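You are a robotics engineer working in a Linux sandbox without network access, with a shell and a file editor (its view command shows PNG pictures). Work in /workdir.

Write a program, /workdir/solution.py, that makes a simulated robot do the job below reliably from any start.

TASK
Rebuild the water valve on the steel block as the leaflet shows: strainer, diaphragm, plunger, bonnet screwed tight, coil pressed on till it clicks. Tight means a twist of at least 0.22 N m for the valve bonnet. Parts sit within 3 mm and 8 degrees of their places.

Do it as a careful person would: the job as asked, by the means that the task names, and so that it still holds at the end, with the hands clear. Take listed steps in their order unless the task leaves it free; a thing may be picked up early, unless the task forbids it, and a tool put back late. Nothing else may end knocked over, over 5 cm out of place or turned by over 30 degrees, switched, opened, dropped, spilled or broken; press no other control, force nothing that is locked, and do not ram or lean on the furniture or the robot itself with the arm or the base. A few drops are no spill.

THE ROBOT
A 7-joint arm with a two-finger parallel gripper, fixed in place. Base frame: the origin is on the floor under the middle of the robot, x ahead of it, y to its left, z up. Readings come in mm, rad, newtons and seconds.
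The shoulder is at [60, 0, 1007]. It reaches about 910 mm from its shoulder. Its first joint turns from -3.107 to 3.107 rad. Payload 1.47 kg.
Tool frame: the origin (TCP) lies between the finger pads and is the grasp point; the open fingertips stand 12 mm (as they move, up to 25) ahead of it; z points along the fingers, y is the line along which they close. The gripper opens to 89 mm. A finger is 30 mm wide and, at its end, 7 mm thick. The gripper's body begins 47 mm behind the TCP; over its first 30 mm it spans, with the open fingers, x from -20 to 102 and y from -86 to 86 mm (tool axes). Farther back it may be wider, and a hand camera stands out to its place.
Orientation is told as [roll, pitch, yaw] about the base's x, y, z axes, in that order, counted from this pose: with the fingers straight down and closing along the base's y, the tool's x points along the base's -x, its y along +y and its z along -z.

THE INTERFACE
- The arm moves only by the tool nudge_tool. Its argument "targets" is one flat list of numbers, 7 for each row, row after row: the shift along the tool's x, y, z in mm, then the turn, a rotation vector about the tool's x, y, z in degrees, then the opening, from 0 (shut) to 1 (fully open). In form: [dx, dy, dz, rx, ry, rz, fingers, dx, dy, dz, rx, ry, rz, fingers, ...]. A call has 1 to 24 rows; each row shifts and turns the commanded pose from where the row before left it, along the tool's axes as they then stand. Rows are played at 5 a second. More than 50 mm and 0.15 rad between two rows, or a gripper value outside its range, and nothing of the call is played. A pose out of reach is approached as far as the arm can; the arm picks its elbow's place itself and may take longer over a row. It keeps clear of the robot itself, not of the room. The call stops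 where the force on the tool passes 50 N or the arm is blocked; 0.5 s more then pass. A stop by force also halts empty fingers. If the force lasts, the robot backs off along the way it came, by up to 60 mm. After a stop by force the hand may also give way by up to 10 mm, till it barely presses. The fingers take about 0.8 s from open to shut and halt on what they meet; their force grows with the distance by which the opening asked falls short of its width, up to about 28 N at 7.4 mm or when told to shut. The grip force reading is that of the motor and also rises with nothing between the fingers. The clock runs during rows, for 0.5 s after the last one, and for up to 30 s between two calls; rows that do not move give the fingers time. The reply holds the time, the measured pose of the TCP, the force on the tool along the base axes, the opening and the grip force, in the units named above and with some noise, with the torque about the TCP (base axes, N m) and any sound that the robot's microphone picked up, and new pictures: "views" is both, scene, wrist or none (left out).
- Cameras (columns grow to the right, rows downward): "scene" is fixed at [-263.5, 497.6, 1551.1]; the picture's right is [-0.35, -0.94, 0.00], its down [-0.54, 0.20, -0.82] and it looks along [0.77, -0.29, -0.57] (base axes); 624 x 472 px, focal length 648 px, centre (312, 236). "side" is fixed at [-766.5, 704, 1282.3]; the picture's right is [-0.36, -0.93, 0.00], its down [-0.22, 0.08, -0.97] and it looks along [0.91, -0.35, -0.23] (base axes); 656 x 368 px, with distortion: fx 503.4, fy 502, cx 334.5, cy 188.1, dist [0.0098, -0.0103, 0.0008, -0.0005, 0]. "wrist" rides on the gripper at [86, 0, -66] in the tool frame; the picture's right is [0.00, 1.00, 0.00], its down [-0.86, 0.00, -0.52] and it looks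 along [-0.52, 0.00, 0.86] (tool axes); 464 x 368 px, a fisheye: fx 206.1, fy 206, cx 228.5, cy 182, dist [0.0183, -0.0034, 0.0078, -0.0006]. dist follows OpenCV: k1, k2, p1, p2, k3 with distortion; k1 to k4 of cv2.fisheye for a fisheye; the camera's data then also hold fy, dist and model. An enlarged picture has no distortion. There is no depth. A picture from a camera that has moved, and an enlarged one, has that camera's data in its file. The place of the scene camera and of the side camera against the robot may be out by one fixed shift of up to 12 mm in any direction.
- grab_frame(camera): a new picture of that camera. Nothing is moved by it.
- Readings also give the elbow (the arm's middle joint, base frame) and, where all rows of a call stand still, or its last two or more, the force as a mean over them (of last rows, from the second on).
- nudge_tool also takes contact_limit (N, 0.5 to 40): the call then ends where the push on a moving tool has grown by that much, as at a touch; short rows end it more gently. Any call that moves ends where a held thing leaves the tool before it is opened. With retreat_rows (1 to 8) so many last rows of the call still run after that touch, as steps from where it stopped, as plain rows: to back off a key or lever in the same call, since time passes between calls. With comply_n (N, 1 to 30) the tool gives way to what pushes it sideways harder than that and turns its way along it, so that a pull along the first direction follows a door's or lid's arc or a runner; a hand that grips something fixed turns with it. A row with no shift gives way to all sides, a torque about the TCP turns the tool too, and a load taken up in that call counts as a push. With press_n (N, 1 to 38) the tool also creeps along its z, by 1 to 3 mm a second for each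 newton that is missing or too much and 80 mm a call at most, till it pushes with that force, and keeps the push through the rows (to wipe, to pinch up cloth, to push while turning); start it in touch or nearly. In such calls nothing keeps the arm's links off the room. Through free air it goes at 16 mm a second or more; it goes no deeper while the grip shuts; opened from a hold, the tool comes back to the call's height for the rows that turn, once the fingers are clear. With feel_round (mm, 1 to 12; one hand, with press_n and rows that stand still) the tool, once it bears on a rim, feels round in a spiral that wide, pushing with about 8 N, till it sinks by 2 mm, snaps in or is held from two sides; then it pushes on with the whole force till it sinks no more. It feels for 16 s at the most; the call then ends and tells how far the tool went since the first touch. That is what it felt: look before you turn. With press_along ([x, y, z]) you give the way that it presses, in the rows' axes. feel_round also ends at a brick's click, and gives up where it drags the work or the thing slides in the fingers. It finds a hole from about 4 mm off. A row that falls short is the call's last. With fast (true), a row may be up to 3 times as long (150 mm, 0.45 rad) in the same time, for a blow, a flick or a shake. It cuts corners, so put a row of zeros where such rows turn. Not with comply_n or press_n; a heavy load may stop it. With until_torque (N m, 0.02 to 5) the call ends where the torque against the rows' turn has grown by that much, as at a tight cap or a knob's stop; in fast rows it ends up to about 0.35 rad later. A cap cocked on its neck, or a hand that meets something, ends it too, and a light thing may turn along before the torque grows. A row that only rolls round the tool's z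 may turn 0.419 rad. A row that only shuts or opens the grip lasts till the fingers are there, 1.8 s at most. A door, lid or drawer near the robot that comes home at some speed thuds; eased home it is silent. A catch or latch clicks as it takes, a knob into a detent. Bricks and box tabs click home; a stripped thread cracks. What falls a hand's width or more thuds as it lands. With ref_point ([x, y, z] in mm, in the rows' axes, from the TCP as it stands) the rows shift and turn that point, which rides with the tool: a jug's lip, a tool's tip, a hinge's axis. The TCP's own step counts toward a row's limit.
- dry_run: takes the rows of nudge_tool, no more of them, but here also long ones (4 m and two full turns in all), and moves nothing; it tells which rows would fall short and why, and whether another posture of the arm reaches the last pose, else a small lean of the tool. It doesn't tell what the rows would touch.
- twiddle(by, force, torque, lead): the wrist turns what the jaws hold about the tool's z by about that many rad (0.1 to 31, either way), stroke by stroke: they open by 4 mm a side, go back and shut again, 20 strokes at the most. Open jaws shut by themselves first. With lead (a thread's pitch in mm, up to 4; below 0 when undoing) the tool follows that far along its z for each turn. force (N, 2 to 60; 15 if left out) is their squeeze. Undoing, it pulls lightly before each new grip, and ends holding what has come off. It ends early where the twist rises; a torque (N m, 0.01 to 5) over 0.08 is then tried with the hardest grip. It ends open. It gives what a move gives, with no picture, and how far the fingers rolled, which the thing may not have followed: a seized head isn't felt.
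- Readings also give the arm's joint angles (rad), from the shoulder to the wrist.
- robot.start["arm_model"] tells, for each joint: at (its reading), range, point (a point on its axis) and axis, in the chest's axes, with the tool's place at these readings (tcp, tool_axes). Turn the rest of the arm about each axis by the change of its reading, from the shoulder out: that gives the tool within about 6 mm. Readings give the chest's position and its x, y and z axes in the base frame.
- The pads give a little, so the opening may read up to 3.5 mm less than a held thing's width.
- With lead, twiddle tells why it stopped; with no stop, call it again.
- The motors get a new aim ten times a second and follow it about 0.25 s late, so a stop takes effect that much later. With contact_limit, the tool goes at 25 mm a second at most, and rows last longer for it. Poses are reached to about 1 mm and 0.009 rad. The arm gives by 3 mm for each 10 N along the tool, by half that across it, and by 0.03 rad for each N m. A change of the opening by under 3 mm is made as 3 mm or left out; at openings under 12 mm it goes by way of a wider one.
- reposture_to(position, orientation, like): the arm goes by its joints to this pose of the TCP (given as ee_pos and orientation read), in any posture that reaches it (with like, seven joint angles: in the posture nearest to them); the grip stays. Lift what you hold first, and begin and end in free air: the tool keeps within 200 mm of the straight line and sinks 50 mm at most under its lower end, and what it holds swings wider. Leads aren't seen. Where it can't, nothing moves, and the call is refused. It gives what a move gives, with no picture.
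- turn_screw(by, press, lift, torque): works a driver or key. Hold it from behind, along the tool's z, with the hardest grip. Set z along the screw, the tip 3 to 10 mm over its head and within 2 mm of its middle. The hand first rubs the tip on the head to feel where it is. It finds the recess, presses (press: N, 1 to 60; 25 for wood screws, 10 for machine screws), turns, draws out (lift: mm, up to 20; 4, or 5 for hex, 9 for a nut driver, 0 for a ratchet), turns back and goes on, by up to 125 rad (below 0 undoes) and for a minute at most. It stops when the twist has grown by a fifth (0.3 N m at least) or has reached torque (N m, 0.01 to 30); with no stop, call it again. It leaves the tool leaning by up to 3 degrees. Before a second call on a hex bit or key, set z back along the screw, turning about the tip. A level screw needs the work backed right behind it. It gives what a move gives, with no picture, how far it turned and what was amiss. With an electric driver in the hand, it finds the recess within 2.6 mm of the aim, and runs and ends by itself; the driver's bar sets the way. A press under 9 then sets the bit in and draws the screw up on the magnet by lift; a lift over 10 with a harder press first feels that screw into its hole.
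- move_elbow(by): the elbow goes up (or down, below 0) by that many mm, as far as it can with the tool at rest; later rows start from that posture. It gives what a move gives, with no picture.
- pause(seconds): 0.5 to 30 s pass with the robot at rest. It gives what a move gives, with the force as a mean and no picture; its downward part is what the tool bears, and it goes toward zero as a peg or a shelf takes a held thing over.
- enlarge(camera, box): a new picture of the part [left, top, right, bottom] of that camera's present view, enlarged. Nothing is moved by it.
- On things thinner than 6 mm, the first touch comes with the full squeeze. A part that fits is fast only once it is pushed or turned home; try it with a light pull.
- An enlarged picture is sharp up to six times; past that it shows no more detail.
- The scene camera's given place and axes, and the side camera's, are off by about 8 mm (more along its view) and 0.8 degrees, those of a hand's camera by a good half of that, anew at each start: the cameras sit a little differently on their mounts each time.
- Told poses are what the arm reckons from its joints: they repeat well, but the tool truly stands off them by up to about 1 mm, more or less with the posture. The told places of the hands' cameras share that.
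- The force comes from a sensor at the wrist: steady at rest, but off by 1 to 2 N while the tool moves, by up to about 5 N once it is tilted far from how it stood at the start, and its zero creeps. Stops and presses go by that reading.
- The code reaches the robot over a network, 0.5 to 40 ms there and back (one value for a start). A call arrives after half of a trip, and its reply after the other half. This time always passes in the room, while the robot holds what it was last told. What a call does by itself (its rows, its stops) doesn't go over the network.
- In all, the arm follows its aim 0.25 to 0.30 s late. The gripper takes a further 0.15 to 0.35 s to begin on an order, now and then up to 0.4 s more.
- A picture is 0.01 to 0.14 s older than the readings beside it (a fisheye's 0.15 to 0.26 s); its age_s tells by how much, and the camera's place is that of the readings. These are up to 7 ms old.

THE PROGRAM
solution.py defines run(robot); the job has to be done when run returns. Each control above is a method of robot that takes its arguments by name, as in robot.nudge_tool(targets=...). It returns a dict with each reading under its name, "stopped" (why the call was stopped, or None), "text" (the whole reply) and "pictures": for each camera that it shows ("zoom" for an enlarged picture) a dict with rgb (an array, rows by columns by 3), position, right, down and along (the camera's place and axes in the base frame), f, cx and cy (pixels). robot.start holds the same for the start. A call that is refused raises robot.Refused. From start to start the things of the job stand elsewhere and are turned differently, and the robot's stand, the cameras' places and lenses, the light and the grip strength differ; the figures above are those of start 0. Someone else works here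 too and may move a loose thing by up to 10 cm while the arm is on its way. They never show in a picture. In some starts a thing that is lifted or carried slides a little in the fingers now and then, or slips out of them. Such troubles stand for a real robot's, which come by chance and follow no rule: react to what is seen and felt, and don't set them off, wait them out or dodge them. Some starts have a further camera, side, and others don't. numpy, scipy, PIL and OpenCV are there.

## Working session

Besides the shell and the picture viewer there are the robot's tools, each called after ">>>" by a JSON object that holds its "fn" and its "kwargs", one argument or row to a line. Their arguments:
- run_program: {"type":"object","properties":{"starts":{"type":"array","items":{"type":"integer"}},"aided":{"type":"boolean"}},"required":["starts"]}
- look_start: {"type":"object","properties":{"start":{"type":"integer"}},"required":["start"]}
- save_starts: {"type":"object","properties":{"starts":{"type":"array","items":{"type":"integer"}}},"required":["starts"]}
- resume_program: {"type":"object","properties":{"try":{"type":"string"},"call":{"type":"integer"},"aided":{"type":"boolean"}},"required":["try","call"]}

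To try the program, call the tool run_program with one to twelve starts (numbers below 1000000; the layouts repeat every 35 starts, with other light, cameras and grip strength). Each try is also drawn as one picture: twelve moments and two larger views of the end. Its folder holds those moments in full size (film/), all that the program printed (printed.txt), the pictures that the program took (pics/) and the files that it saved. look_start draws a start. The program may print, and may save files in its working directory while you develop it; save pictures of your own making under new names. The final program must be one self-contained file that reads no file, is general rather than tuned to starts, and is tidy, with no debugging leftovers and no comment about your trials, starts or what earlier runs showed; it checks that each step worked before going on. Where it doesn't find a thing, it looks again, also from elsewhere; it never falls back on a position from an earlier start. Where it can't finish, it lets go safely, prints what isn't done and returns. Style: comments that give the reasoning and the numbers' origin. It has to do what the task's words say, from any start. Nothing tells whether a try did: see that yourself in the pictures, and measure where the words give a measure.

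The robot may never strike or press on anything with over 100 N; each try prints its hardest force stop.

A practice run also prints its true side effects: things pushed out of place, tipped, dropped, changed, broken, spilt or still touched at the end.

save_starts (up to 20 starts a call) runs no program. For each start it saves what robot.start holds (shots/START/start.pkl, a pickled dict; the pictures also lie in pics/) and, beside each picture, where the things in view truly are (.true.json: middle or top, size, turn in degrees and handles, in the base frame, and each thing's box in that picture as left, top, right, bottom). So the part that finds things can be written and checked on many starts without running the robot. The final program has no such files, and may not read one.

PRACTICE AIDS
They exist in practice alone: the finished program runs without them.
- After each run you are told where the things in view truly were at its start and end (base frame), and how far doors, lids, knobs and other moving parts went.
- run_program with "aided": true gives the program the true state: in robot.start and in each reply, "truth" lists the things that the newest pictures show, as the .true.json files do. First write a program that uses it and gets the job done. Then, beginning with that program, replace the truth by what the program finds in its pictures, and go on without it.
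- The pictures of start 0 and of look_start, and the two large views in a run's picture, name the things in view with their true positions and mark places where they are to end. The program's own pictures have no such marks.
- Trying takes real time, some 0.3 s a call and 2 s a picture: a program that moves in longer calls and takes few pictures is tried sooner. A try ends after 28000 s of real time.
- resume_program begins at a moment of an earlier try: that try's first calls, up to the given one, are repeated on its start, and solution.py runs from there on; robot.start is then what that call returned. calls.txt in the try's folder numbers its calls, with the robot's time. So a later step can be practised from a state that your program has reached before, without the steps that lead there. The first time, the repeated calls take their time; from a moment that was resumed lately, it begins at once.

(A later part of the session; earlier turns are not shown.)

>>> {"fn": "run_program", "kwargs": {
  "starts": [2,5,73,95,96,104,71,80,99,97,85,76],
  "aided": true
}}

```text
start 2: the program ran to its end; ended at 498 s after 353 calls; force stops 0; side effects: none; picture: runs/033_start2/film.png
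truly, at the start (base frame, mm): water valve body middle [614.0, 325.0, 778.0], turned 103.0 degrees; inlet strainer middle [540.0, -11.0, 763.0], turned -176.0 degrees; valve diaphragm middle [611.0, 79.0, 768.0], turned -92.0 degrees; valve plunger middle [610.0, 19.0, 772.0], turned -92.0 degrees; valve bonnet middle [674.0, 122.0, 786.0], turned -92.0 degrees; solenoid coil middle [646.0, 5.0, 772.0], turned 5.0 degrees
truly, at the end (base frame, mm): water valve body middle [613.0, 325.0, 778.0], turned 101.0 degrees; inlet strainer middle [622.0, 285.0, 805.0], turned 101.0 degrees; valve diaphragm middle [609.0, 345.0, 804.0], turned -87.0 degrees; valve plunger middle [609.0, 346.0, 821.0], turned -92.0 degrees; valve bonnet middle [609.0, 345.0, 821.0], turned 150.0 degrees; solenoid coil middle [606.0, 344.0, 830.0], turned 101.0 degrees; valve parts board middle [645.0, 78.0, 757.0], turned -92.0 degrees; water valve leaflet middle [875.0, 277.0, 883.0], turned -87.0 degrees
truly, parts that move: pizza box lid flap turns from 90 (shut) to 0 (open) degrees: 0 at the start, 0 to 0 on the way, 0 at the end; pizza box left lid wing turns from 90 (shut) to 0 (open) degrees: 0 at the start, 0 to 0 on the way, 0 at the end; pizza box lid turns from 90 (shut) to 0 (open) degrees: 0 at the start, 0 to 0 on the way, 0 at the end
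The valve is rebuilt.
real 673.0843372344971 robot 497.8

start 5: the program ran to its end; ended at 624 s after 362 calls; force stops 0; side effects: none; picture: runs/033_start5/film.png
truly, at the start (base frame, mm): water valve body middle [702.0, 293.0, 778.0], turned 120.0 degrees; inlet strainer middle [392.0, 199.0, 763.0], turned 149.0 degrees; valve diaphragm middle [495.0, 314.0, 768.0], turned -180.0 degrees; valve plunger middle [404.0, 269.0, 772.0], turned 156.0 degrees; valve bonnet middle [510.0, 245.0, 781.0], turned 98.0 degrees; solenoid coil middle [455.0, 251.0, 772.0], turned -180.0 degrees
truly, at the end (base frame, mm): water valve body middle [700.0, 293.0, 778.0], turned 119.0 degrees; inlet strainer middle [721.0, 256.0, 805.0], turned 119.0 degrees; valve diaphragm middle [691.0, 311.0, 804.0], turned 176.0 degrees; valve plunger middle [691.0, 311.0, 821.0], turned 154.0 degrees; valve bonnet middle [691.0, 311.0, 821.0], turned 176.0 degrees; solenoid coil middle [688.0, 309.0, 830.0], turned 118.0 degrees; valve parts board middle [495.0, 280.0, 757.0], turned -180.0 degrees; water valve leaflet middle [746.0, 44.0, 883.0], turned 178.0 degrees
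truly, parts that move: pizza box left lid wing turns from 90 (shut) to 0 (open) degrees: 0 at the start, 0 to 0 on the way, 0 at the end; pizza box lid flap turns from 90 (shut) to 0 (open) degrees: 0 at the start, 0 to 0 on the way, 0 at the end
MOVED [206] bonnet [511.0, 245.0, 781.0] -> [559.0, 252.0, 781.0] t90 tcp [494.7, 318.0, 813.7]
The valve is rebuilt.
real 894.2763216495514 robot 624.4

start 73: the program ran to its end; ended at 604 s after 386 calls; force stops 0; side effects: none; picture: runs/033_start73/film.png
truly, at the start (base frame, mm): water valve body middle [721.0, 209.0, 778.0], turned 137.0 degrees; inlet strainer middle [539.0, 317.0, 759.0], turned 1.0 degrees; valve diaphragm middle [491.0, 273.0, 768.0], turned -25.0 degrees; valve plunger middle [418.0, 237.0, 772.0], turned 79.0 degrees; valve bonnet middle [511.0, 193.0, 781.0], turned -13.0 degrees; solenoid coil middle [430.0, 189.0, 772.0], turned -27.0 degrees; valve parts board middle [488.0, 226.0, 757.0], turned 171.0 degrees; water valve leaflet middle [693.0, -10.0, 883.0], turned 179.0 degrees; carrot top middle [497.0, -218.0, 762.0], turned -150.0 degrees; scrap saucer middle [510.0, -240.0, 760.0], turned 0.0 degrees; lemon peel middle [535.0, -240.0, 763.0], turned 90.0 degrees
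truly, at the end (base frame, mm): water valve body middle [720.0, 209.0, 778.0], turned 135.0 degrees; inlet strainer middle [750.0, 180.0, 805.0], turned 135.0 degrees; valve diaphragm middle [706.0, 223.0, 804.0], turned -35.0 degrees; valve plunger middle [706.0, 223.0, 820.0], turned 74.0 degrees; valve bonnet middle [706.0, 223.0, 821.0], turned 86.0 degrees; solenoid coil middle [704.0, 221.0, 830.0], turned 135.0 degrees; water valve leaflet middle [693.0, -10.0, 883.0], turned 179.0 degrees; valve parts board middle [488.0, 226.0, 757.0], turned 171.0 degrees; carrot top middle [497.0, -218.0, 762.0], turned -150.0 degrees; lemon peel middle [535.0, -240.0, 763.0], turned 90.0 degrees; scrap saucer middle [510.0, -240.0, 760.0], turned 0.0 degrees
truly, parts that move: pizza box lid flap turns from 90 (shut) to 0 (open) degrees: 0 at the start, 0 to 0 on the way, 0 at the end; pizza box lid turns from 90 (shut) to 0 (open) degrees: 0 at the start, 0 to 0 on the way, 0 at the end; pizza box left lid wing turns from 90 (shut) to 0 (open) degrees: 0 at the start, 0 to 0 on the way, 0 at the end
MOVED [169] bonnet [511.0, 193.0, 781.0] -> [540.0, 207.0, 781.0] t90 tcp [474.7, 200.0, 863.3]
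The valve is rebuilt.
real 798.9401366710663 robot 604.1

start 95: the program ran to its end; ended at 345 s after 226 calls; force stops 0; side effects: none; picture: runs/033_start95/film.png
truly, at the start (base frame, mm): water valve body middle [311.0, 561.0, 778.0], turned 74.0 degrees; inlet strainer middle [339.0, 407.0, 771.0], turned -96.0 degrees; valve diaphragm middle [333.0, 357.0, 768.0], turned -50.0 degrees; valve plunger middle [343.0, 314.0, 772.0], turned -32.0 degrees; valve bonnet middle [402.0, 363.0, 781.0], turned -137.0 degrees; solenoid coil middle [339.0, 262.0, 773.0], turned -126.0 degrees; valve parts board middle [366.0, 342.0, 757.0], turned -96.0 degrees; water valve leaflet middle [618.0, 525.0, 883.0], turned -86.0 degrees
truly, at the end (base frame, mm): water valve body middle [311.0, 561.0, 778.0], turned 74.0 degrees; inlet strainer middle [299.0, 521.0, 805.0], turned -106.0 degrees; valve diaphragm middle [317.0, 581.0, 804.0], turned -64.0 degrees; valve plunger middle [317.0, 581.0, 821.0], turned -32.0 degrees; valve bonnet middle [507.0, 387.0, 769.0], turned 58.0 degrees; solenoid coil middle [341.0, 263.0, 773.0], turned -123.0 degrees; water valve leaflet middle [618.0, 525.0, 883.0], turned -86.0 degrees; valve parts board middle [366.0, 342.0, 757.0], turned -96.0 degrees; carrot top middle [818.0, 347.0, 762.0], turned -60.0 degrees; lemon peel middle [840.0, 385.0, 763.0], turned -180.0 degrees; scrap saucer middle [840.0, 360.0, 760.0], turned 90.0 degrees; dish sponge middle [817.0, 595.0, 766.0]
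fit the plunger: the move was stopped (stopped in row 4: the held thing left the tool; the commanded pose is now the measured one)
fit the bonnet: the move was stopped (stopped in row 19: the held thing left the tool; the commanded pose is now the measured one)
fit the bonnet: there is no room to take the bonnet
fit the bonnet: there is no room to take the bonnet
fit the bonnet: there is no room to take the bonnet
fit the bonnet: there is no room to take the bonnet
fit the bonnet: there is no room to take the bonnet
fit the bonnet: there is no room to take the bonnet
fit the bonnet: there is no room to take the bonnet
fit the bonnet: there is no room to take the bonnet
fit the bonnet: there is no room to take the bonnet
Stopped: 10 attempts to fit the bonnet failed. Not done: fit the bonnet, screw the bonnet tight, fit the coil, press the coil home, check the result, take the hand away.
real 468.322137594223 robot 344.6

start 96: the program ran to its end; ended at 758 s after 496 calls; force stops 0; side effects: none; picture: runs/033_start96/film.png
truly, at the start (base frame, mm): water valve body middle [684.0, 205.0, 778.0], turned 91.0 degrees; inlet strainer middle [500.0, 323.0, 759.0], turned 176.0 degrees; valve diaphragm middle [493.0, 255.0, 768.0], turned 174.0 degrees; valve plunger middle [409.0, 290.0, 772.0], turned 39.0 degrees; valve bonnet middle [491.0, 193.0, 781.0], turned 31.0 degrees; solenoid coil middle [424.0, 218.0, 772.0], turned 173.0 degrees; water valve leaflet middle [626.0, -15.0, 883.0], turned -174.0 degrees; valve parts board middle [490.0, 221.0, 757.0], turned 174.0 degrees; carrot top middle [447.0, -218.0, 762.0], turned -150.0 degrees; lemon peel middle [485.0, -240.0, 763.0], turned 90.0 degrees; scrap saucer middle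 [460.0, -240.0, 760.0], turned 0.0 degrees; celery stub middle [448.0, -260.0, 762.0], turned -30.0 degrees
truly, at the end (base frame, mm): water valve body middle [683.0, 205.0, 778.0], turned 88.0 degrees; inlet strainer middle [682.0, 163.0, 805.0], turned -92.0 degrees; valve diaphragm middle [684.0, 225.0, 804.0], turned 164.0 degrees; valve plunger middle [684.0, 226.0, 821.0], turned 35.0 degrees; valve bonnet middle [684.0, 225.0, 821.0], turned 44.0 degrees; solenoid coil middle [681.0, 225.0, 830.0], turned 89.0 degrees; water valve leaflet middle [626.0, -15.0, 883.0], turned -174.0 degrees; valve parts board middle [490.0, 221.0, 757.0], turned 174.0 degrees; carrot top middle [447.0, -218.0, 762.0], turned -150.0 degrees; lemon peel middle [485.0, -240.0, 763.0], turned 90.0 degrees; scrap saucer middle [460.0, -240.0, 760.0], turned 0.0 degrees
truly, parts that move: spray bottle trigger turns from 0 (shut) to 20 (open) degrees: -0 at the start, -0 to -0 on the way, -0 at the end; pizza box left lid wing turns from 90 (shut) to 0 (open) degrees: 0 at the start, 0 to 0 on the way, 0 at the end; pizza box lid turns from 90 (shut) to 0 (open) degrees: 0 at the start, 0 to 0 on the way, 0 at the end; pizza box lid flap turns from 90 (shut) to 0 (open) degrees: 0 at the start, 0 to 0 on the way, 0 at the end
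MOVED [199] bonnet [490.0, 195.0, 781.0] -> [478.0, 217.0, 781.0] t90 tcp [493.0, 251.0, 813.8]
fit the plunger: the move was stopped (stopped in row 4: the held thing left the tool; the commanded pose is now the measured one)
fit the bonnet: the move was stopped (stopped in row 5: the held thing left the tool; the commanded pose is now the measured one)
fit the bonnet: the move was stopped (stopped in row 5: the held thing left the tool; the commanded pose is now the measured one)
fit the bonnet: the move was stopped (stopped in row 6: the held thing left the tool; the commanded pose is now the measured one)
The valve is rebuilt.
real 974.2149472236633 robot 757.7

start 104: the program ran to its end; ended at 647 s after 444 calls; force stops 0; side effects: none; picture: runs/033_start104/film.png
truly, at the start (base frame, mm): water valve body middle [728.0, 217.0, 778.0], turned 62.0 degrees; inlet strainer middle [373.0, 91.0, 759.0], turned 137.0 degrees; valve diaphragm middle [497.0, 217.0, 768.0], turned -177.0 degrees; valve plunger middle [420.0, 195.0, 772.0], turned 88.0 degrees; valve bonnet middle [545.0, 157.0, 786.0], turned -177.0 degrees; solenoid coil middle [460.0, 152.0, 772.0], turned -177.0 degrees; valve parts board middle [499.0, 183.0, 757.0], turned -177.0 degrees; water valve leaflet middle [671.0, -51.0, 883.0], turned -176.0 degrees
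truly, at the end (base frame, mm): water valve body middle [726.0, 216.0, 778.0], turned 58.0 degrees; inlet strainer middle [704.0, 180.0, 805.0], turned -122.0 degrees; valve diaphragm middle [736.0, 233.0, 804.0], turned -177.0 degrees; valve plunger middle [736.0, 233.0, 821.0], turned 113.0 degrees; valve bonnet middle [736.0, 233.0, 821.0], turned 126.0 degrees; solenoid coil middle [734.0, 234.0, 830.0], turned 57.0 degrees; valve parts board middle [499.0, 183.0, 757.0], turned -177.0 degrees; water valve leaflet middle [671.0, -51.0, 883.0], turned -176.0 degrees
truly, parts that move: pizza box lid flap turns from 90 (shut) to 0 (open) degrees: 0 at the start, 0 to 0 on the way, 0 at the end
fit the plunger: the move was stopped (stopped in row 6: the held thing left the tool; the commanded pose is now the measured one)
The valve is rebuilt.
real 835.4636335372925 robot 647.3

start 71: the program ran to its end; ended at 605 s after 379 calls; force stops 0; side effects: none; picture: runs/033_start71/film.png
truly, at the start (base frame, mm): water valve body middle [729.0, 97.0, 778.0], turned -161.0 degrees; inlet strainer middle [554.0, 133.0, 771.0], turned 171.0 degrees; valve diaphragm middle [418.0, 172.0, 768.0], turned -26.0 degrees; valve plunger middle [404.0, 131.0, 772.0], turned -61.0 degrees; valve bonnet middle [528.0, 75.0, 786.0], turned 171.0 degrees; solenoid coil middle [443.0, 87.0, 772.0], turned 171.0 degrees; valve parts board middle [487.0, 110.0, 757.0], turned 171.0 degrees; water valve leaflet middle [699.0, -126.0, 883.0], turned -176.0 degrees
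truly, at the end (base frame, mm): water valve body middle [728.0, 97.0, 778.0], turned -161.0 degrees; inlet strainer middle [768.0, 110.0, 805.0], turned -162.0 degrees; valve diaphragm middle [709.0, 90.0, 804.0], turned -27.0 degrees; valve plunger middle [709.0, 90.0, 820.0], turned -66.0 degrees; valve bonnet middle [709.0, 90.0, 821.0], turned 45.0 degrees; solenoid coil middle [710.0, 87.0, 830.0], turned -161.0 degrees; valve parts board middle [487.0, 110.0, 757.0], turned 171.0 degrees; water valve leaflet middle [699.0, -126.0, 883.0], turned -176.0 degrees
truly, parts that move: spray bottle trigger turns from 0 (shut) to 20 (open) degrees: -0 at the start, -0 to -0 on the way, -0 at the end; pizza box left lid wing turns from 90 (shut) to 0 (open) degrees: 0 at the start, 0 to 0 on the way, 0 at the end; pizza box lid flap turns from 90 (shut) to 0 (open) degrees: 0 at the start, 0 to 0 on the way, 0 at the end; pizza box lid turns from 90 (shut) to 0 (open) degrees: 0 at the start, 0 to 0 on the way, 0 at the end
fit the coil: the coil does not sit right
The valve is rebuilt.
real 875.6089611053467 robot 605.1

start 80: the program ran to its end; ended at 481 s after 331 calls; force stops 0; side effects: none; picture: runs/033_start80/film.png
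truly, at the start (base frame, mm): water valve body middle [705.0, 280.0, 778.0], turned -86.0 degrees; inlet strainer middle [386.0, 266.0, 763.0], turned -123.0 degrees; valve diaphragm middle [495.0, 265.0, 768.0], turned -18.0 degrees; valve plunger middle [456.0, 261.0, 772.0], turned -61.0 degrees; valve bonnet middle [547.0, 209.0, 786.0], turned 175.0 degrees; solenoid coil middle [449.0, 197.0, 772.0], turned 57.0 degrees; water valve leaflet middle [668.0, -33.0, 883.0], turned 176.0 degrees; valve parts board middle [504.0, 240.0, 757.0], turned 175.0 degrees; carrot top middle [497.0, -218.0, 762.0], turned -150.0 degrees; scrap saucer middle [510.0, -240.0, 760.0], turned 0.0 degrees; lemon peel middle [535.0, -240.0, 763.0], turned 90.0 degrees; celery stub middle [498.0, -260.0, 762.0], turned -30.0 degrees
truly, at the end (base frame, mm): water valve body middle [703.0, 280.0, 778.0], turned -88.0 degrees; inlet strainer middle [702.0, 322.0, 805.0], turned -88.0 degrees; valve diaphragm middle [704.0, 260.0, 803.0], turned -23.0 degrees; valve plunger middle [704.0, 260.0, 820.0], turned -73.0 degrees; valve bonnet middle [704.0, 260.0, 821.0], turned 37.0 degrees; solenoid coil middle [707.0, 260.0, 830.0], turned -88.0 degrees; water valve leaflet middle [668.0, -33.0, 883.0], turned 176.0 degrees; valve parts board middle [504.0, 240.0, 757.0], turned 175.0 degrees
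truly, parts that move: pizza box lid flap turns from 90 (shut) to 0 (open) degrees: 0 at the start, 0 to 0 on the way, 0 at the end; pizza box left lid wing turns from 90 (shut) to 0 (open) degrees: 0 at the start, 0 to 0 on the way, 0 at the end
The valve is rebuilt.
real 639.4665694236755 robot 480.8

start 99: the program ran to its end; ended at 446 s after 291 calls; force stops 0; side effects: none; picture: runs/033_start99/film.png
truly, at the start (base frame, mm): water valve body middle [708.0, 206.0, 778.0], turned 129.0 degrees; inlet strainer middle [554.0, 236.0, 771.0], turned 172.0 degrees; valve diaphragm middle [492.0, 245.0, 768.0], turned 172.0 degrees; valve plunger middle [395.0, 169.0, 772.0], turned 164.0 degrees; valve bonnet middle [528.0, 177.0, 786.0], turned 172.0 degrees; solenoid coil middle [464.0, 199.0, 772.0], turned 105.0 degrees; valve parts board middle [487.0, 212.0, 757.0], turned 172.0 degrees; water valve leaflet middle [676.0, -16.0, 883.0], turned -179.0 degrees
truly, at the end (base frame, mm): water valve body middle [708.0, 206.0, 778.0], turned 130.0 degrees; inlet strainer middle [734.0, 174.0, 805.0], turned 130.0 degrees; valve diaphragm middle [695.0, 222.0, 804.0], turned 165.0 degrees; valve plunger middle [695.0, 222.0, 821.0], turned 173.0 degrees; valve bonnet middle [695.0, 222.0, 822.0], turned 102.0 degrees; solenoid coil middle [693.0, 220.0, 831.0], turned 129.0 degrees; water valve leaflet middle [676.0, -16.0, 883.0], turned -179.0 degrees; valve parts board middle [487.0, 212.0, 757.0], turned 172.0 degrees; carrot top middle [497.0, -218.0, 762.0], turned -150.0 degrees
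truly, parts that move: pizza box left lid wing turns from 90 (shut) to 0 (open) degrees: 0 at the start, 0 to 0 on the way, 0 at the end; pizza box lid turns from 90 (shut) to 0 (open) degrees: 0 at the start, 0 to 0 on the way, 0 at the end; pizza box lid flap turns from 90 (shut) to 0 (open) degrees: 0 at the start, 0 to 0 on the way, 0 at the end
The valve is rebuilt.
real 616.0643482208252 robot 446.3

start 97: the program ran to its end; ended at 630 s after 421 calls; force stops 0; side effects: none; picture: runs/033_start97/film.png
truly, at the start (base frame, mm): water valve body middle [669.0, 195.0, 778.0], turned -6.0 degrees; inlet strainer middle [507.0, 264.0, 771.0], turned -180.0 degrees; valve diaphragm middle [445.0, 264.0, 768.0], turned 180.0 degrees; valve plunger middle [335.0, 189.0, 764.0], turned 116.0 degrees; valve bonnet middle [490.0, 202.0, 786.0], turned 180.0 degrees; solenoid coil middle [411.0, 194.0, 772.0], turned -66.0 degrees; valve parts board middle [445.0, 230.0, 757.0], turned -180.0 degrees; water valve leaflet middle [635.0, -16.0, 883.0], turned 175.0 degrees
truly, at the end (base frame, mm): water valve body middle [756.0, 174.0, 778.0], turned -6.0 degrees; inlet strainer middle [715.0, 179.0, 805.0], turned -5.0 degrees; valve diaphragm middle [776.0, 172.0, 804.0], turned -65.0 degrees; valve plunger middle [776.0, 172.0, 821.0], turned 111.0 degrees; valve bonnet middle [776.0, 172.0, 821.0], turned -157.0 degrees; solenoid coil middle [777.0, 175.0, 830.0], turned -7.0 degrees; water valve leaflet middle [635.0, -16.0, 883.0], turned 175.0 degrees; valve parts board middle [445.0, 230.0, 757.0], turned -180.0 degrees; spray bottle trigger middle [950.0, -203.0, 975.0], turned to -0.0 degrees (shut 0.0, open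 20.0)
truly, parts that move: spray bottle trigger turns from 0 (shut) to 20 (open) degrees: -0 at the start, -0 to -0 on the way, -0 at the end; pizza box left lid wing turns from 90 (shut) to 0 (open) degrees: 0 at the start, 0 to 0 on the way, 0 at the end; pizza box lid flap turns from 90 (shut) to 0 (open) degrees: 0 at the start, 0 to 0 on the way, 0 at the end; pizza box lid turns from 90 (shut) to 0 (open) degrees: 0 at the start, 0 to 0 on the way, 0 at the end
MOVED [63] body [669.0, 195.0, 778.0] -> [757.0, 175.0, 778.0] t0 tcp [511.2, 265.5, 844.6]
fit the strainer: the valve is not where it was
The valve is rebuilt.
real 843.8918995857239 robot 630.2

start 85: the program ran to its end; ended at 606 s after 377 calls; force stops 0; side effects: none; picture: runs/033_start85/film.png
truly, at the start (base frame, mm): water valve body middle [629.0, 255.0, 778.0], turned 65.0 degrees; inlet strainer middle [466.0, 352.0, 771.0], turned -72.0 degrees; valve diaphragm middle [396.0, 331.0, 768.0], turned -74.0 degrees; valve plunger middle [335.0, 260.0, 772.0], turned -63.0 degrees; valve bonnet middle [457.0, 275.0, 781.0], turned -9.0 degrees; solenoid coil middle [342.0, 305.0, 772.0], turned -157.0 degrees; valve parts board middle [413.0, 316.0, 757.0], turned -166.0 degrees; water valve leaflet middle [619.0, 32.0, 883.0], turned -179.0 degrees
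truly, at the end (base frame, mm): water valve body middle [629.0, 255.0, 778.0], turned 65.0 degrees; inlet strainer middle [611.0, 217.0, 805.0], turned -115.0 degrees; valve diaphragm middle [637.0, 273.0, 804.0], turned -64.0 degrees; valve plunger middle [637.0, 273.0, 821.0], turned -58.0 degrees; valve bonnet middle [637.0, 273.0, 822.0], turned -46.0 degrees; solenoid coil middle [634.0, 275.0, 831.0], turned 66.0 degrees; water valve leaflet middle [619.0, 32.0, 883.0], turned -179.0 degrees; valve parts board middle [413.0, 316.0, 757.0], turned -166.0 degrees; dirty plate middle [665.0, 170.0, 516.0], turned 40.0 degrees; spray bottle trigger middle [900.0, -153.0, 975.0], turned to -0.0 degrees (shut 0.0, open 20.0); carrot top middle [397.0, -168.0, 762.0], turned -150.0 degrees; lemon peel middle [435.0, -190.0, 763.0], turned 90.0 degrees; lower dishwasher rack middle [785.0, 50.0, 541.0], turned -90.0 degrees; scrap saucer middle [410.0, -190.0, 760.0], turned 0.0 degrees
truly, parts that move: pizza box left lid wing turns from 90 (shut) to 0 (open) degrees: 0 at the start, 0 to 0 on the way, 0 at the end; pizza box lid turns from 90 (shut) to 0 (open) degrees: 0 at the start, 0 to 0 on the way, 0 at the end; pizza box lid flap turns from 90 (shut) to 0 (open) degrees: 0 at the start, 0 to 0 on the way, 0 at the end; spray bottle trigger turns from 0 (shut) to 20 (open) degrees: -0 at the start, -0 to -0 on the way, -0 at the end
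MOVED [124] bonnet [457.0, 277.0, 781.0] -> [465.0, 326.0, 781.0] t90 tcp [393.1, 329.0, 811.9]
fit the plunger: the move was stopped (stopped in row 5: the held thing left the tool; the commanded pose is now the measured one)
fit the bonnet: the move was stopped (stopped in row 11: the held thing left the tool; the commanded pose is now the measured one)
fit the bonnet: the move was stopped (stopped in row 5: the held thing left the tool; the commanded pose is now the measured one)
The valve is rebuilt.
real 816.556681394577 robot 605.6

start 76: the program ran to its end; ended at 537 s after 348 calls; force stops 0; side effects: none; picture: runs/033_start76/film.png
truly, at the start (base frame, mm): water valve body middle [712.0, 124.0, 778.0], turned 167.0 degrees; inlet strainer middle [556.0, 160.0, 771.0], turned 179.0 degrees; valve diaphragm middle [502.0, 177.0, 768.0], turned -105.0 degrees; valve plunger middle [434.0, 163.0, 772.0], turned 179.0 degrees; valve bonnet middle [532.0, 112.0, 781.0], turned 57.0 degrees; solenoid coil middle [436.0, 96.0, 772.0], turned -55.0 degrees; valve parts board middle [493.0, 128.0, 757.0], turned 179.0 degrees; water valve leaflet middle [710.0, -85.0, 883.0], turned -174.0 degrees
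truly, at the end (base frame, mm): water valve body middle [712.0, 124.0, 778.0], turned 165.0 degrees; inlet strainer middle [752.0, 113.0, 805.0], turned 165.0 degrees; valve diaphragm middle [693.0, 129.0, 804.0], turned -102.0 degrees; valve plunger middle [693.0, 129.0, 820.0], turned -179.0 degrees; valve bonnet middle [693.0, 129.0, 821.0], turned 102.0 degrees; solenoid coil middle [692.0, 126.0, 830.0], turned 165.0 degrees; water valve leaflet middle [710.0, -85.0, 883.0], turned -174.0 degrees; valve parts board middle [493.0, 128.0, 757.0], turned 179.0 degrees; carrot top middle [497.0, -318.0, 762.0], turned -150.0 degrees; lemon peel middle [535.0, -340.0, 763.0], turned 90.0 degrees; scrap saucer middle [510.0, -340.0, 760.0], turned 0.0 degrees; celery stub middle [498.0, -360.0, 762.0], turned -30.0 degrees
truly, parts that move: pizza box lid flap turns from 90 (shut) to 0 (open) degrees: 0 at the start, 0 to 0 on the way, 0 at the end
MOVED [127] bonnet [529.0, 114.0, 781.0] -> [514.0, 123.0, 781.0] t90 tcp [501.9, 173.0, 813.5]
fit the bonnet: the move was stopped (stopped in row 4: the held thing left the tool; the commanded pose is now the measured one)
The valve is rebuilt.
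real 765.2875213623047 robot 537.0
```

```bash
cd /workdir && grep -n -A200 "insert plunger" runs/033_start95/dbg.txt | cut -c1-250 | head -60; ls runs/033_start95/film
```

```text
74:  [230s pic 60 cpu 0.8] insert plunger tilt 0 q7 2.58
75-  [232s pic 61 cpu 0.1] track_body 0.76 [310.95 560.81 749.77] y73.9 t0.0
76-  [234s pic 63 cpu 0.1] track_body 0.91 [311.58 560.61 749.77] y73.8 t0.0
77-  [234s pic 64 cpu 0.4] seated plunger True [0.95, 0.95, 0.62] [ 0.41  0.06 -0.54] y-0.0 t0.4 err [ 0.23 -0.67 -0.77] y73.8/-32.0 t0.4/0
78-  [236s pic 66 cpu 0.1] measure bonnet 0.78 err [-0.51 -0.69  0.76] y160.5/-151.0 t88.6/90
79-  [236s pic 66 cpu 0.3] survey bonnet 
80-  [240s pic 67 cpu 0.1] measure bonnet 0.81 err [ 0.14 -0.6   0.16] y152.4/-151.0 t89.6/90
81-  [248s pic 69 cpu 0.1] measure bonnet 0.85 err [-0.18 -0.38  0.  ] y152.3/-151.0 t89.5/90
82-    stance bonnet 0.88 rise -0.2 lean 0.2 err [ 0.04 -0.35 -0.16] y153.0/-151.0 t89.5/90
83-  [255s pic 69 cpu 0.5] take bonnet w14.8 tilt 15 q7 2.59
84-  [255s pic 70 cpu 0.3] see_in_hand [0.64, 0.66, 0.64] w14.8 in_hand [-41.44  -0.58  26.56] sl74.4 seat [-158.1  -149.49   -2.4 ] err [ 0.04 -0.56 -0.41] y151.9/-140.0 t89.6/90 TH[-15.02  -0.17  18.77]
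85-      [263] nudge_tool stopped: stopped in row 19: the held thing left the tool; the commanded pose is F=[0.6, 0.1, -0.2] T=[-0.04, 0.0, -0.03]
86-      [263] HEARD thud
87-fit the bonnet: the move was stopped (stopped in row 19: the held thing left the tool; the commanded pose is now the measured one)
88-  [269s pic 70 cpu 0.0] recover 
89-  [273s pic 72 cpu 0.1] measure bonnet 0.26 err [-8.48 10.11  8.76] y-2.4/58.0 t0.7/106
90-  [273s pic 73 cpu 0.2] measure bonnet 0.30 err [ 3.95 -4.93  2.36] y90.1/58.0 t92.0/106
91-  [273s pic 74 cpu 0.2] measure bonnet 0.29 err [ 3.57 -5.74  2.72] y126.2/58.0 t91.5/106
92-  [273s pic 75 cpu 0.2] measure bonnet 0.84 err [-2.04 -1.48  0.93] y177.3/58.0 t106.2/106
93-  [273s pic 75 cpu 19.4] hunt bonnet err [-2.04 -1.48  0.93] y177.3/58.0 t106.2/106
94-  [273s pic 75 cpu 19.6] survey bonnet 
95-fit the bonnet: there is no room to take the bonnet
96-  [297s pic 75 cpu 0.0] recover 
97-  [299s pic 76 cpu 0.2] survey bonnet 
98-fit the bonnet: there is no room to take the bonnet
99-  [304s pic 76 cpu 0.0] recover 
100-  [305s pic 77 cpu 0.1] survey bonnet 
101-fit the bonnet: there is no room to take the bonnet
102-  [310s pic 77 cpu 0.0] recover 
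103-  [311s pic 78 cpu 0.1] survey bonnet 
104-fit the bonnet: there is no room to take the bonnet
105-  [316s pic 78 cpu 0.0] recover 
106-  [317s pic 79 cpu 0.1] survey bonnet 
107-fit the bonnet: there is no room to take the bonnet
108-  [322s pic 79 cpu 0.0] recover 
109-  [323s pic 80 cpu 0.1] survey bonnet 
110-fit the bonnet: there is no room to take the bonnet
111-  [328s pic 80 cpu 0.0] recover 
112-  [329s pic 81 cpu 0.1] survey bonnet 
113-fit the bonnet: there is no room to take the bonnet
114-  [333s pic 81 cpu 0.0] recover 
115-  [335s pic 82 cpu 0.1] survey bonnet 
116-fit the bonnet: there is no room to take the bonnet
117-  [339s pic 82 cpu 0.0] recover 
118-  [340s pic 84 cpu 0.1] measure bonnet 0.74 err [-0.6  -1.09  0.51] y166.7/58.0 t106.2/106
119-  [340s pic 84 cpu 0.3] survey bonnet 
120-fit the bonnet: there is no room to take the bonnet
121-  [345s pic 84 cpu 0.0] recover 
122-Stopped: 10 attempts to fit the bonnet failed. Not done: fit the bonnet, screw the bonnet tight, fit the coil, press the coil home, check the result, take the hand away.
123-real 468.322137594223 robot 344.6
00_0s.png
01_26s.png
02_45s.png
03_61s.png
04_89s.png
05_108s.png
06_142s.png
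07_169s.png
08_203s.png
09_240s.png
10_292s.png
11_345s.png
```

View /workdir/runs/033_start95/film.png

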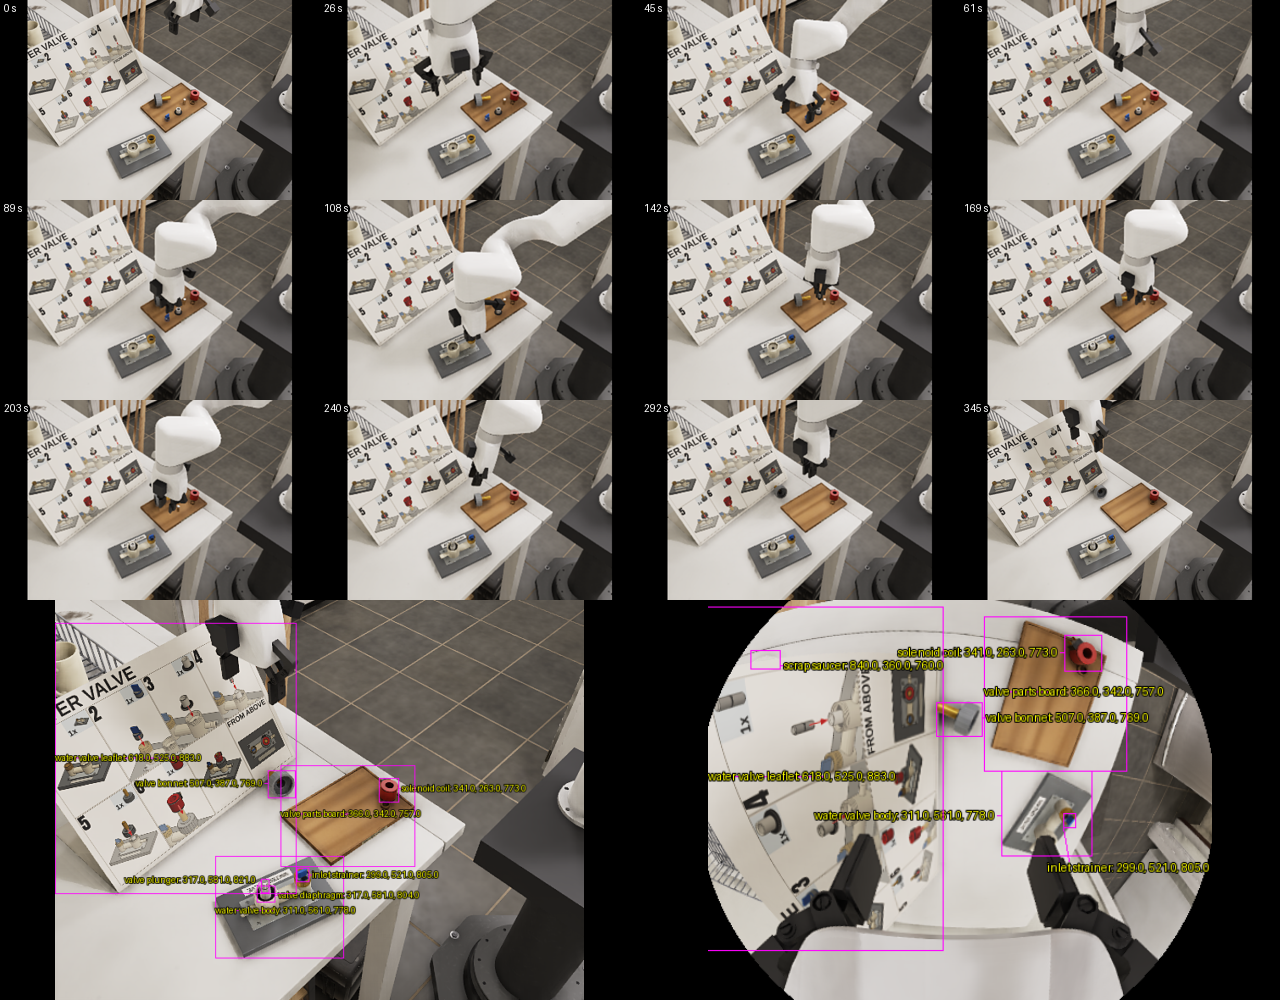

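```bash
cd /workdir && for s in 96 85 76; do echo == $s; grep -A400 "seated plunger True" runs/033_start$s/dbg.txt | sed '/arc bonnet/,$d' | grep -E "take|see_in|left the|HEARD|put_down|MOVED|stance|make_room" | grep -v "^fit" | cut -c1-235; done
```

```text
== 96
    stance bonnet 0.84 rise 0.1 lean 0.1 err [ 0.03 -0.67 -0.17] y113.4/114.0 t89.6/90
  [328s pic 93 cpu 0.6] take bonnet w14.8 tilt 30 q7 0.02
  [328s pic 94 cpu 0.3] see_in_hand [0.79, 0.78, 0.78] w14.8 in_hand [-37.02   1.02  37.87] sl59.6 seat [-17.97 232.44  -3.36] err [-0.29 -0.64 -0.57] y113.5/115.0 t89.4/90 TH[-12.7    0.16  22.94]
  [348s pic 94 cpu 2.2] put_down tilt 60
    stance bonnet 0.60 rise -1.4 lean 1.5 err [-0.18  0.63 -1.11] y31.4/106.0 t1.6/0
  [376s pic 99 cpu 0.5] take bonnet w45.4 tilt 0 q7 2.46
  [376s pic 100 cpu 0.3] see_in_hand [0.7, 0.71, 0.71] w45.4 in_hand [-1.06  0.62 32.06] sl-0.3 seat [ 13.39 188.13 -25.66] err [-0.96  0.96 -0.16] y30.6/107.0 t0.3/0 TH[-0.74 -0.65  3.9 ]
      [377] nudge_tool stopped: stopped in row 5: the held thing left the tool; the commanded pose is  F=[0.0, 0.4, -0.2] T=[-0.07, 0.02, -0.01]
    stance bonnet 0.75 rise -0.4 lean 0.2 err [-0.49 -0.28 -0.02] y-3.0/113.0 t0.4/0
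  [406s pic 106 cpu 0.5] take bonnet w45.7 tilt 0 q7 2.54
  [406s pic 107 cpu 0.3] see_in_hand [0.64, 0.66, 0.66] w45.7 in_hand [-1.37  0.41 32.54] sl-0.3 seat [ 14.03 187.38 -26.04] err [-0.23  0.65 -0.55] y-2.6/113.0 t0.4/0 TH[-1.04 -0.    4.  ]
      [409] nudge_tool stopped: stopped in row 5: the held thing left the tool; the commanded pose is  F=[-0.2, 0.2, -0.2] T=[-0.05, -0.01, 0.0]
      [409] HEARD thud
    stance bonnet 0.74 rise -0.6 lean 0.5 err [-0.4  -0.02 -0.3 ] y-0.0/97.0 t0.6/0
  [448s pic 112 cpu 0.6] take bonnet w45.4 tilt 0 q7 -2.54
  [448s pic 113 cpu 0.3] see_in_hand [0.7, 0.71, 0.71] w45.4 in_hand [-1.01  0.18 31.22] sl-0.3 seat [ 10.25 127.64 -25.51] err [ 0.68 -0.18 -0.02] y1.2/97.0 t0.4/0 TH[-0.49  0.22  3.2 ]
      [451] nudge_tool stopped: stopped in row 6: the held thing left the tool; the commanded pose is  F=[-0.2, 0.3, 0.1] T=[-0.06, -0.02, 0.0]
== 85
    stance bonnet 0.87 rise 0.1 lean 0.0 err [-0.02  0.5  -0.37] y-98.8/81.0 t90.0/90
  [283s pic 86 cpu 0.6] take bonnet w14.8 tilt 30 q7 0.55
  [283s pic 87 cpu 0.3] see_in_hand [0.67, 0.69, 0.69] w14.8 in_hand [-37.35  -0.29  35.44] sl60.0 seat [-30.8  204.92  -2.77] err [ 0.04  0.22 -0.46] y-98.6/81.0 t90.0/90 TH[-13.32  -0.11  21.07]
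      [289] nudge_tool stopped: stopped in row 11: the held thing left the tool; the commanded pose is F=[0.2, -0.8, -0.5] T=[0.05, 0.0, 0.08]
    stance bonnet 0.83 rise 0.0 lean 0.1 err [ 0.14  0.09 -0.64] y-3.4/23.0 t0.1/0
  [319s pic 92 cpu 0.5] take bonnet w45.5 tilt 0 q7 1.64
  [319s pic 93 cpu 0.3] see_in_hand [0.76, 0.76, 0.76] w45.5 in_hand [ 0.43 -0.13 30.77] sl-0.2 seat [-45.79 181.95 -24.49] err [ 0.13  0.34 -1.17] y-1.1/23.0 t0.2/0 TH[0.54 0.08 1.6 ]
      [321] nudge_tool stopped: stopped in row 5: the held thing left the tool; the commanded pose is  F=[-0.2, -0.1, -0.1] T=[0.0, -0.02, -0.01]
    stance bonnet 0.80 rise -0.7 lean 0.1 err [-0.74 -0.01 -1.43] y4.3/17.0 t0.2/0
  [349s pic 98 cpu 0.5] take bonnet w44.5 tilt 0 q7 1.65
  [349s pic 99 cpu 0.3] see_in_hand [0.7, 0.7, 0.7] w44.5 in_hand [-0.43 -0.12 31.06] sl-0.2 seat [-47.84 183.93 -24.57] err [-0.55  0.26 -1.26] y3.4/17.0 t0.1/0 TH[-0.05 -0.5   1.8 ]
  [356s pic 100 cpu 0.2] see_in_hand [0.65, 0.64, 0.64] w44.5 in_hand [-0.77 -0.1  30.79] sl-0.1 seat [-0.03  0.24 42.2 ] err [-0.47 -0.06 -0.48] y5.8/18.0 t0.2/0 TH[-0.61 -0.52  2.3 ]
== 76
    stance bonnet 0.76 rise -0.9 lean 0.4 err [ 1.07 -0.7  -0.94] y146.5/147.0 t89.9/90
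  [221s pic 62 cpu 0.6] take bonnet w14.8 tilt 30 q7 -0.38
  [221s pic 63 cpu 0.3] see_in_hand [0.63, 0.68, 0.68] w14.8 in_hand [-37.65   1.25  35.64] sl60.0 seat [180.61  72.04  -3.13] err [ 2.17  0.61 -0.27] y146.5/147.0 t89.7/90 TH[-15.    -0.32  22.24]
      [225] nudge_tool stopped: stopped in row 4: the held thing left the tool; the commanded pose is  F=[-0.3, 0.5, -0.3] T=[-0.08, -0.01, 0.05]
    stance bonnet 0.82 rise -0.3 lean 0.2 err [ 1.01 -0.66 -0.71] y-2.8/-152.0 t0.4/0
  [255s pic 68 cpu 0.5] take bonnet w45.9 tilt 0 q7 0.27
  [255s pic 69 cpu 0.3] see_in_hand [0.69, 0.7, 0.7] w45.9 in_hand [-0.34  0.66 31.61] sl-0.3 seat [180.92  69.4  -25.03] err [ 1.32 -0.43 -0.31] y-2.8/-152.0 t0.2/0 TH[-1.79  0.3   3.3 ]
  [261s pic 70 cpu 0.3] see_in_hand [0.63, 0.65, 0.65] w45.9 in_hand [-0.36  0.65 31.87] sl-0.4 seat [-0.05 -0.45 41.72] err [ 1.44 -0.59 -0.57] y6.6/-142.0 t0.2/0 TH[-1.89 -0.12  3.31]
```

```bash
cd /workdir && for d in runs/02[6-9]_* runs/03*; do [ -f $d/dbg.txt ] && grep -q "^fit.*left the tool\|^fit.*not as it was" $d/dbg.txt && echo "$(basename $d) takes $(grep -c '] take' $d/dbg.txt) : $(awk '/\] take/{t=$7" "$8" t"$10} /^fit.*(left the tool|not as it was)/{printf "%s | ",t}' $d/dbg.txt) thuds $(grep -c thud $d/dbg.txt)"; done; for d in runs/033*; do echo "$d strokes $(grep -c read_bonnet $d/dbg.txt) bearsT $(grep -c 'bears True' $d/dbg.txt) bearsF $(grep -c 'bears False' $d/dbg.txt) blocked $(grep -c blocked $d/dbg.txt)"; done
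```

```text
026_start12 takes 7 : strainer w3.9 t0 | strainer w3.9 t0 | bonnet w46.0 t0 |  thuds 0
026_start16 takes 6 : strainer w4.0 t0 |  thuds 0
027_start22 takes 8 : bonnet w45.1 t0 |  thuds 0
029_start41 takes 3 : strainer w4.1 t0 |  thuds 0
030_start41 takes 9 :  | plunger w10.0 t0 | coil w31.6 t9 |  thuds 1
030_start69 takes 8 : coil w32.0 t9 |  thuds 1
032_start3 takes 11 : bonnet w14.7 t30 |  thuds 0
032_start4 takes 11 : bonnet w45.6 t0 |  thuds 1
032_start5 takes 11 : diaphragm w7.2 t24 |  thuds 0
033_start104 takes 7 : plunger w9.9 t9 |  thuds 0
033_start76 takes 6 : bonnet w14.8 t30 |  thuds 0
033_start85 takes 7 : diaphragm w8.5 t0 | bonnet w14.8 t30 | bonnet w45.5 t0 |  thuds 0
033_start95 takes 5 : plunger w10.0 t0 | bonnet w14.8 t15 |  thuds 1
033_start96 takes 10 : plunger w10.1 t0 | bonnet w45.4 t0 | bonnet w45.7 t0 | bonnet w45.4 t0 |  thuds 1
runs/033_start104 strokes 15 bearsT 4 bearsF 1 blocked 0
runs/033_start2 strokes 12 bearsT 4 bearsF 1 blocked 0
runs/033_start5 strokes 9 bearsT 2 bearsF 0 blocked 0
runs/033_start71 strokes 9 bearsT 1 bearsF 2 blocked 0
runs/033_start73 strokes 9 bearsT 2 bearsF 1 blocked 0
runs/033_start76 strokes 10 bearsT 2 bearsF 1 blocked 0
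runs/033_start80 strokes 11 bearsT 1 bearsF 1 blocked 0
runs/033_start85 strokes 9 bearsT 2 bearsF 1 blocked 0
runs/033_start95 strokes 0 bearsT 0 bearsF 0 blocked 0
runs/033_start96 strokes 12 bearsT 5 bearsF 0 blocked 0
runs/033_start97 strokes 16 bearsT 4 bearsF 1 blocked 0
runs/033_start99 strokes 9 bearsT 1 bearsF 1 blocked 0
```

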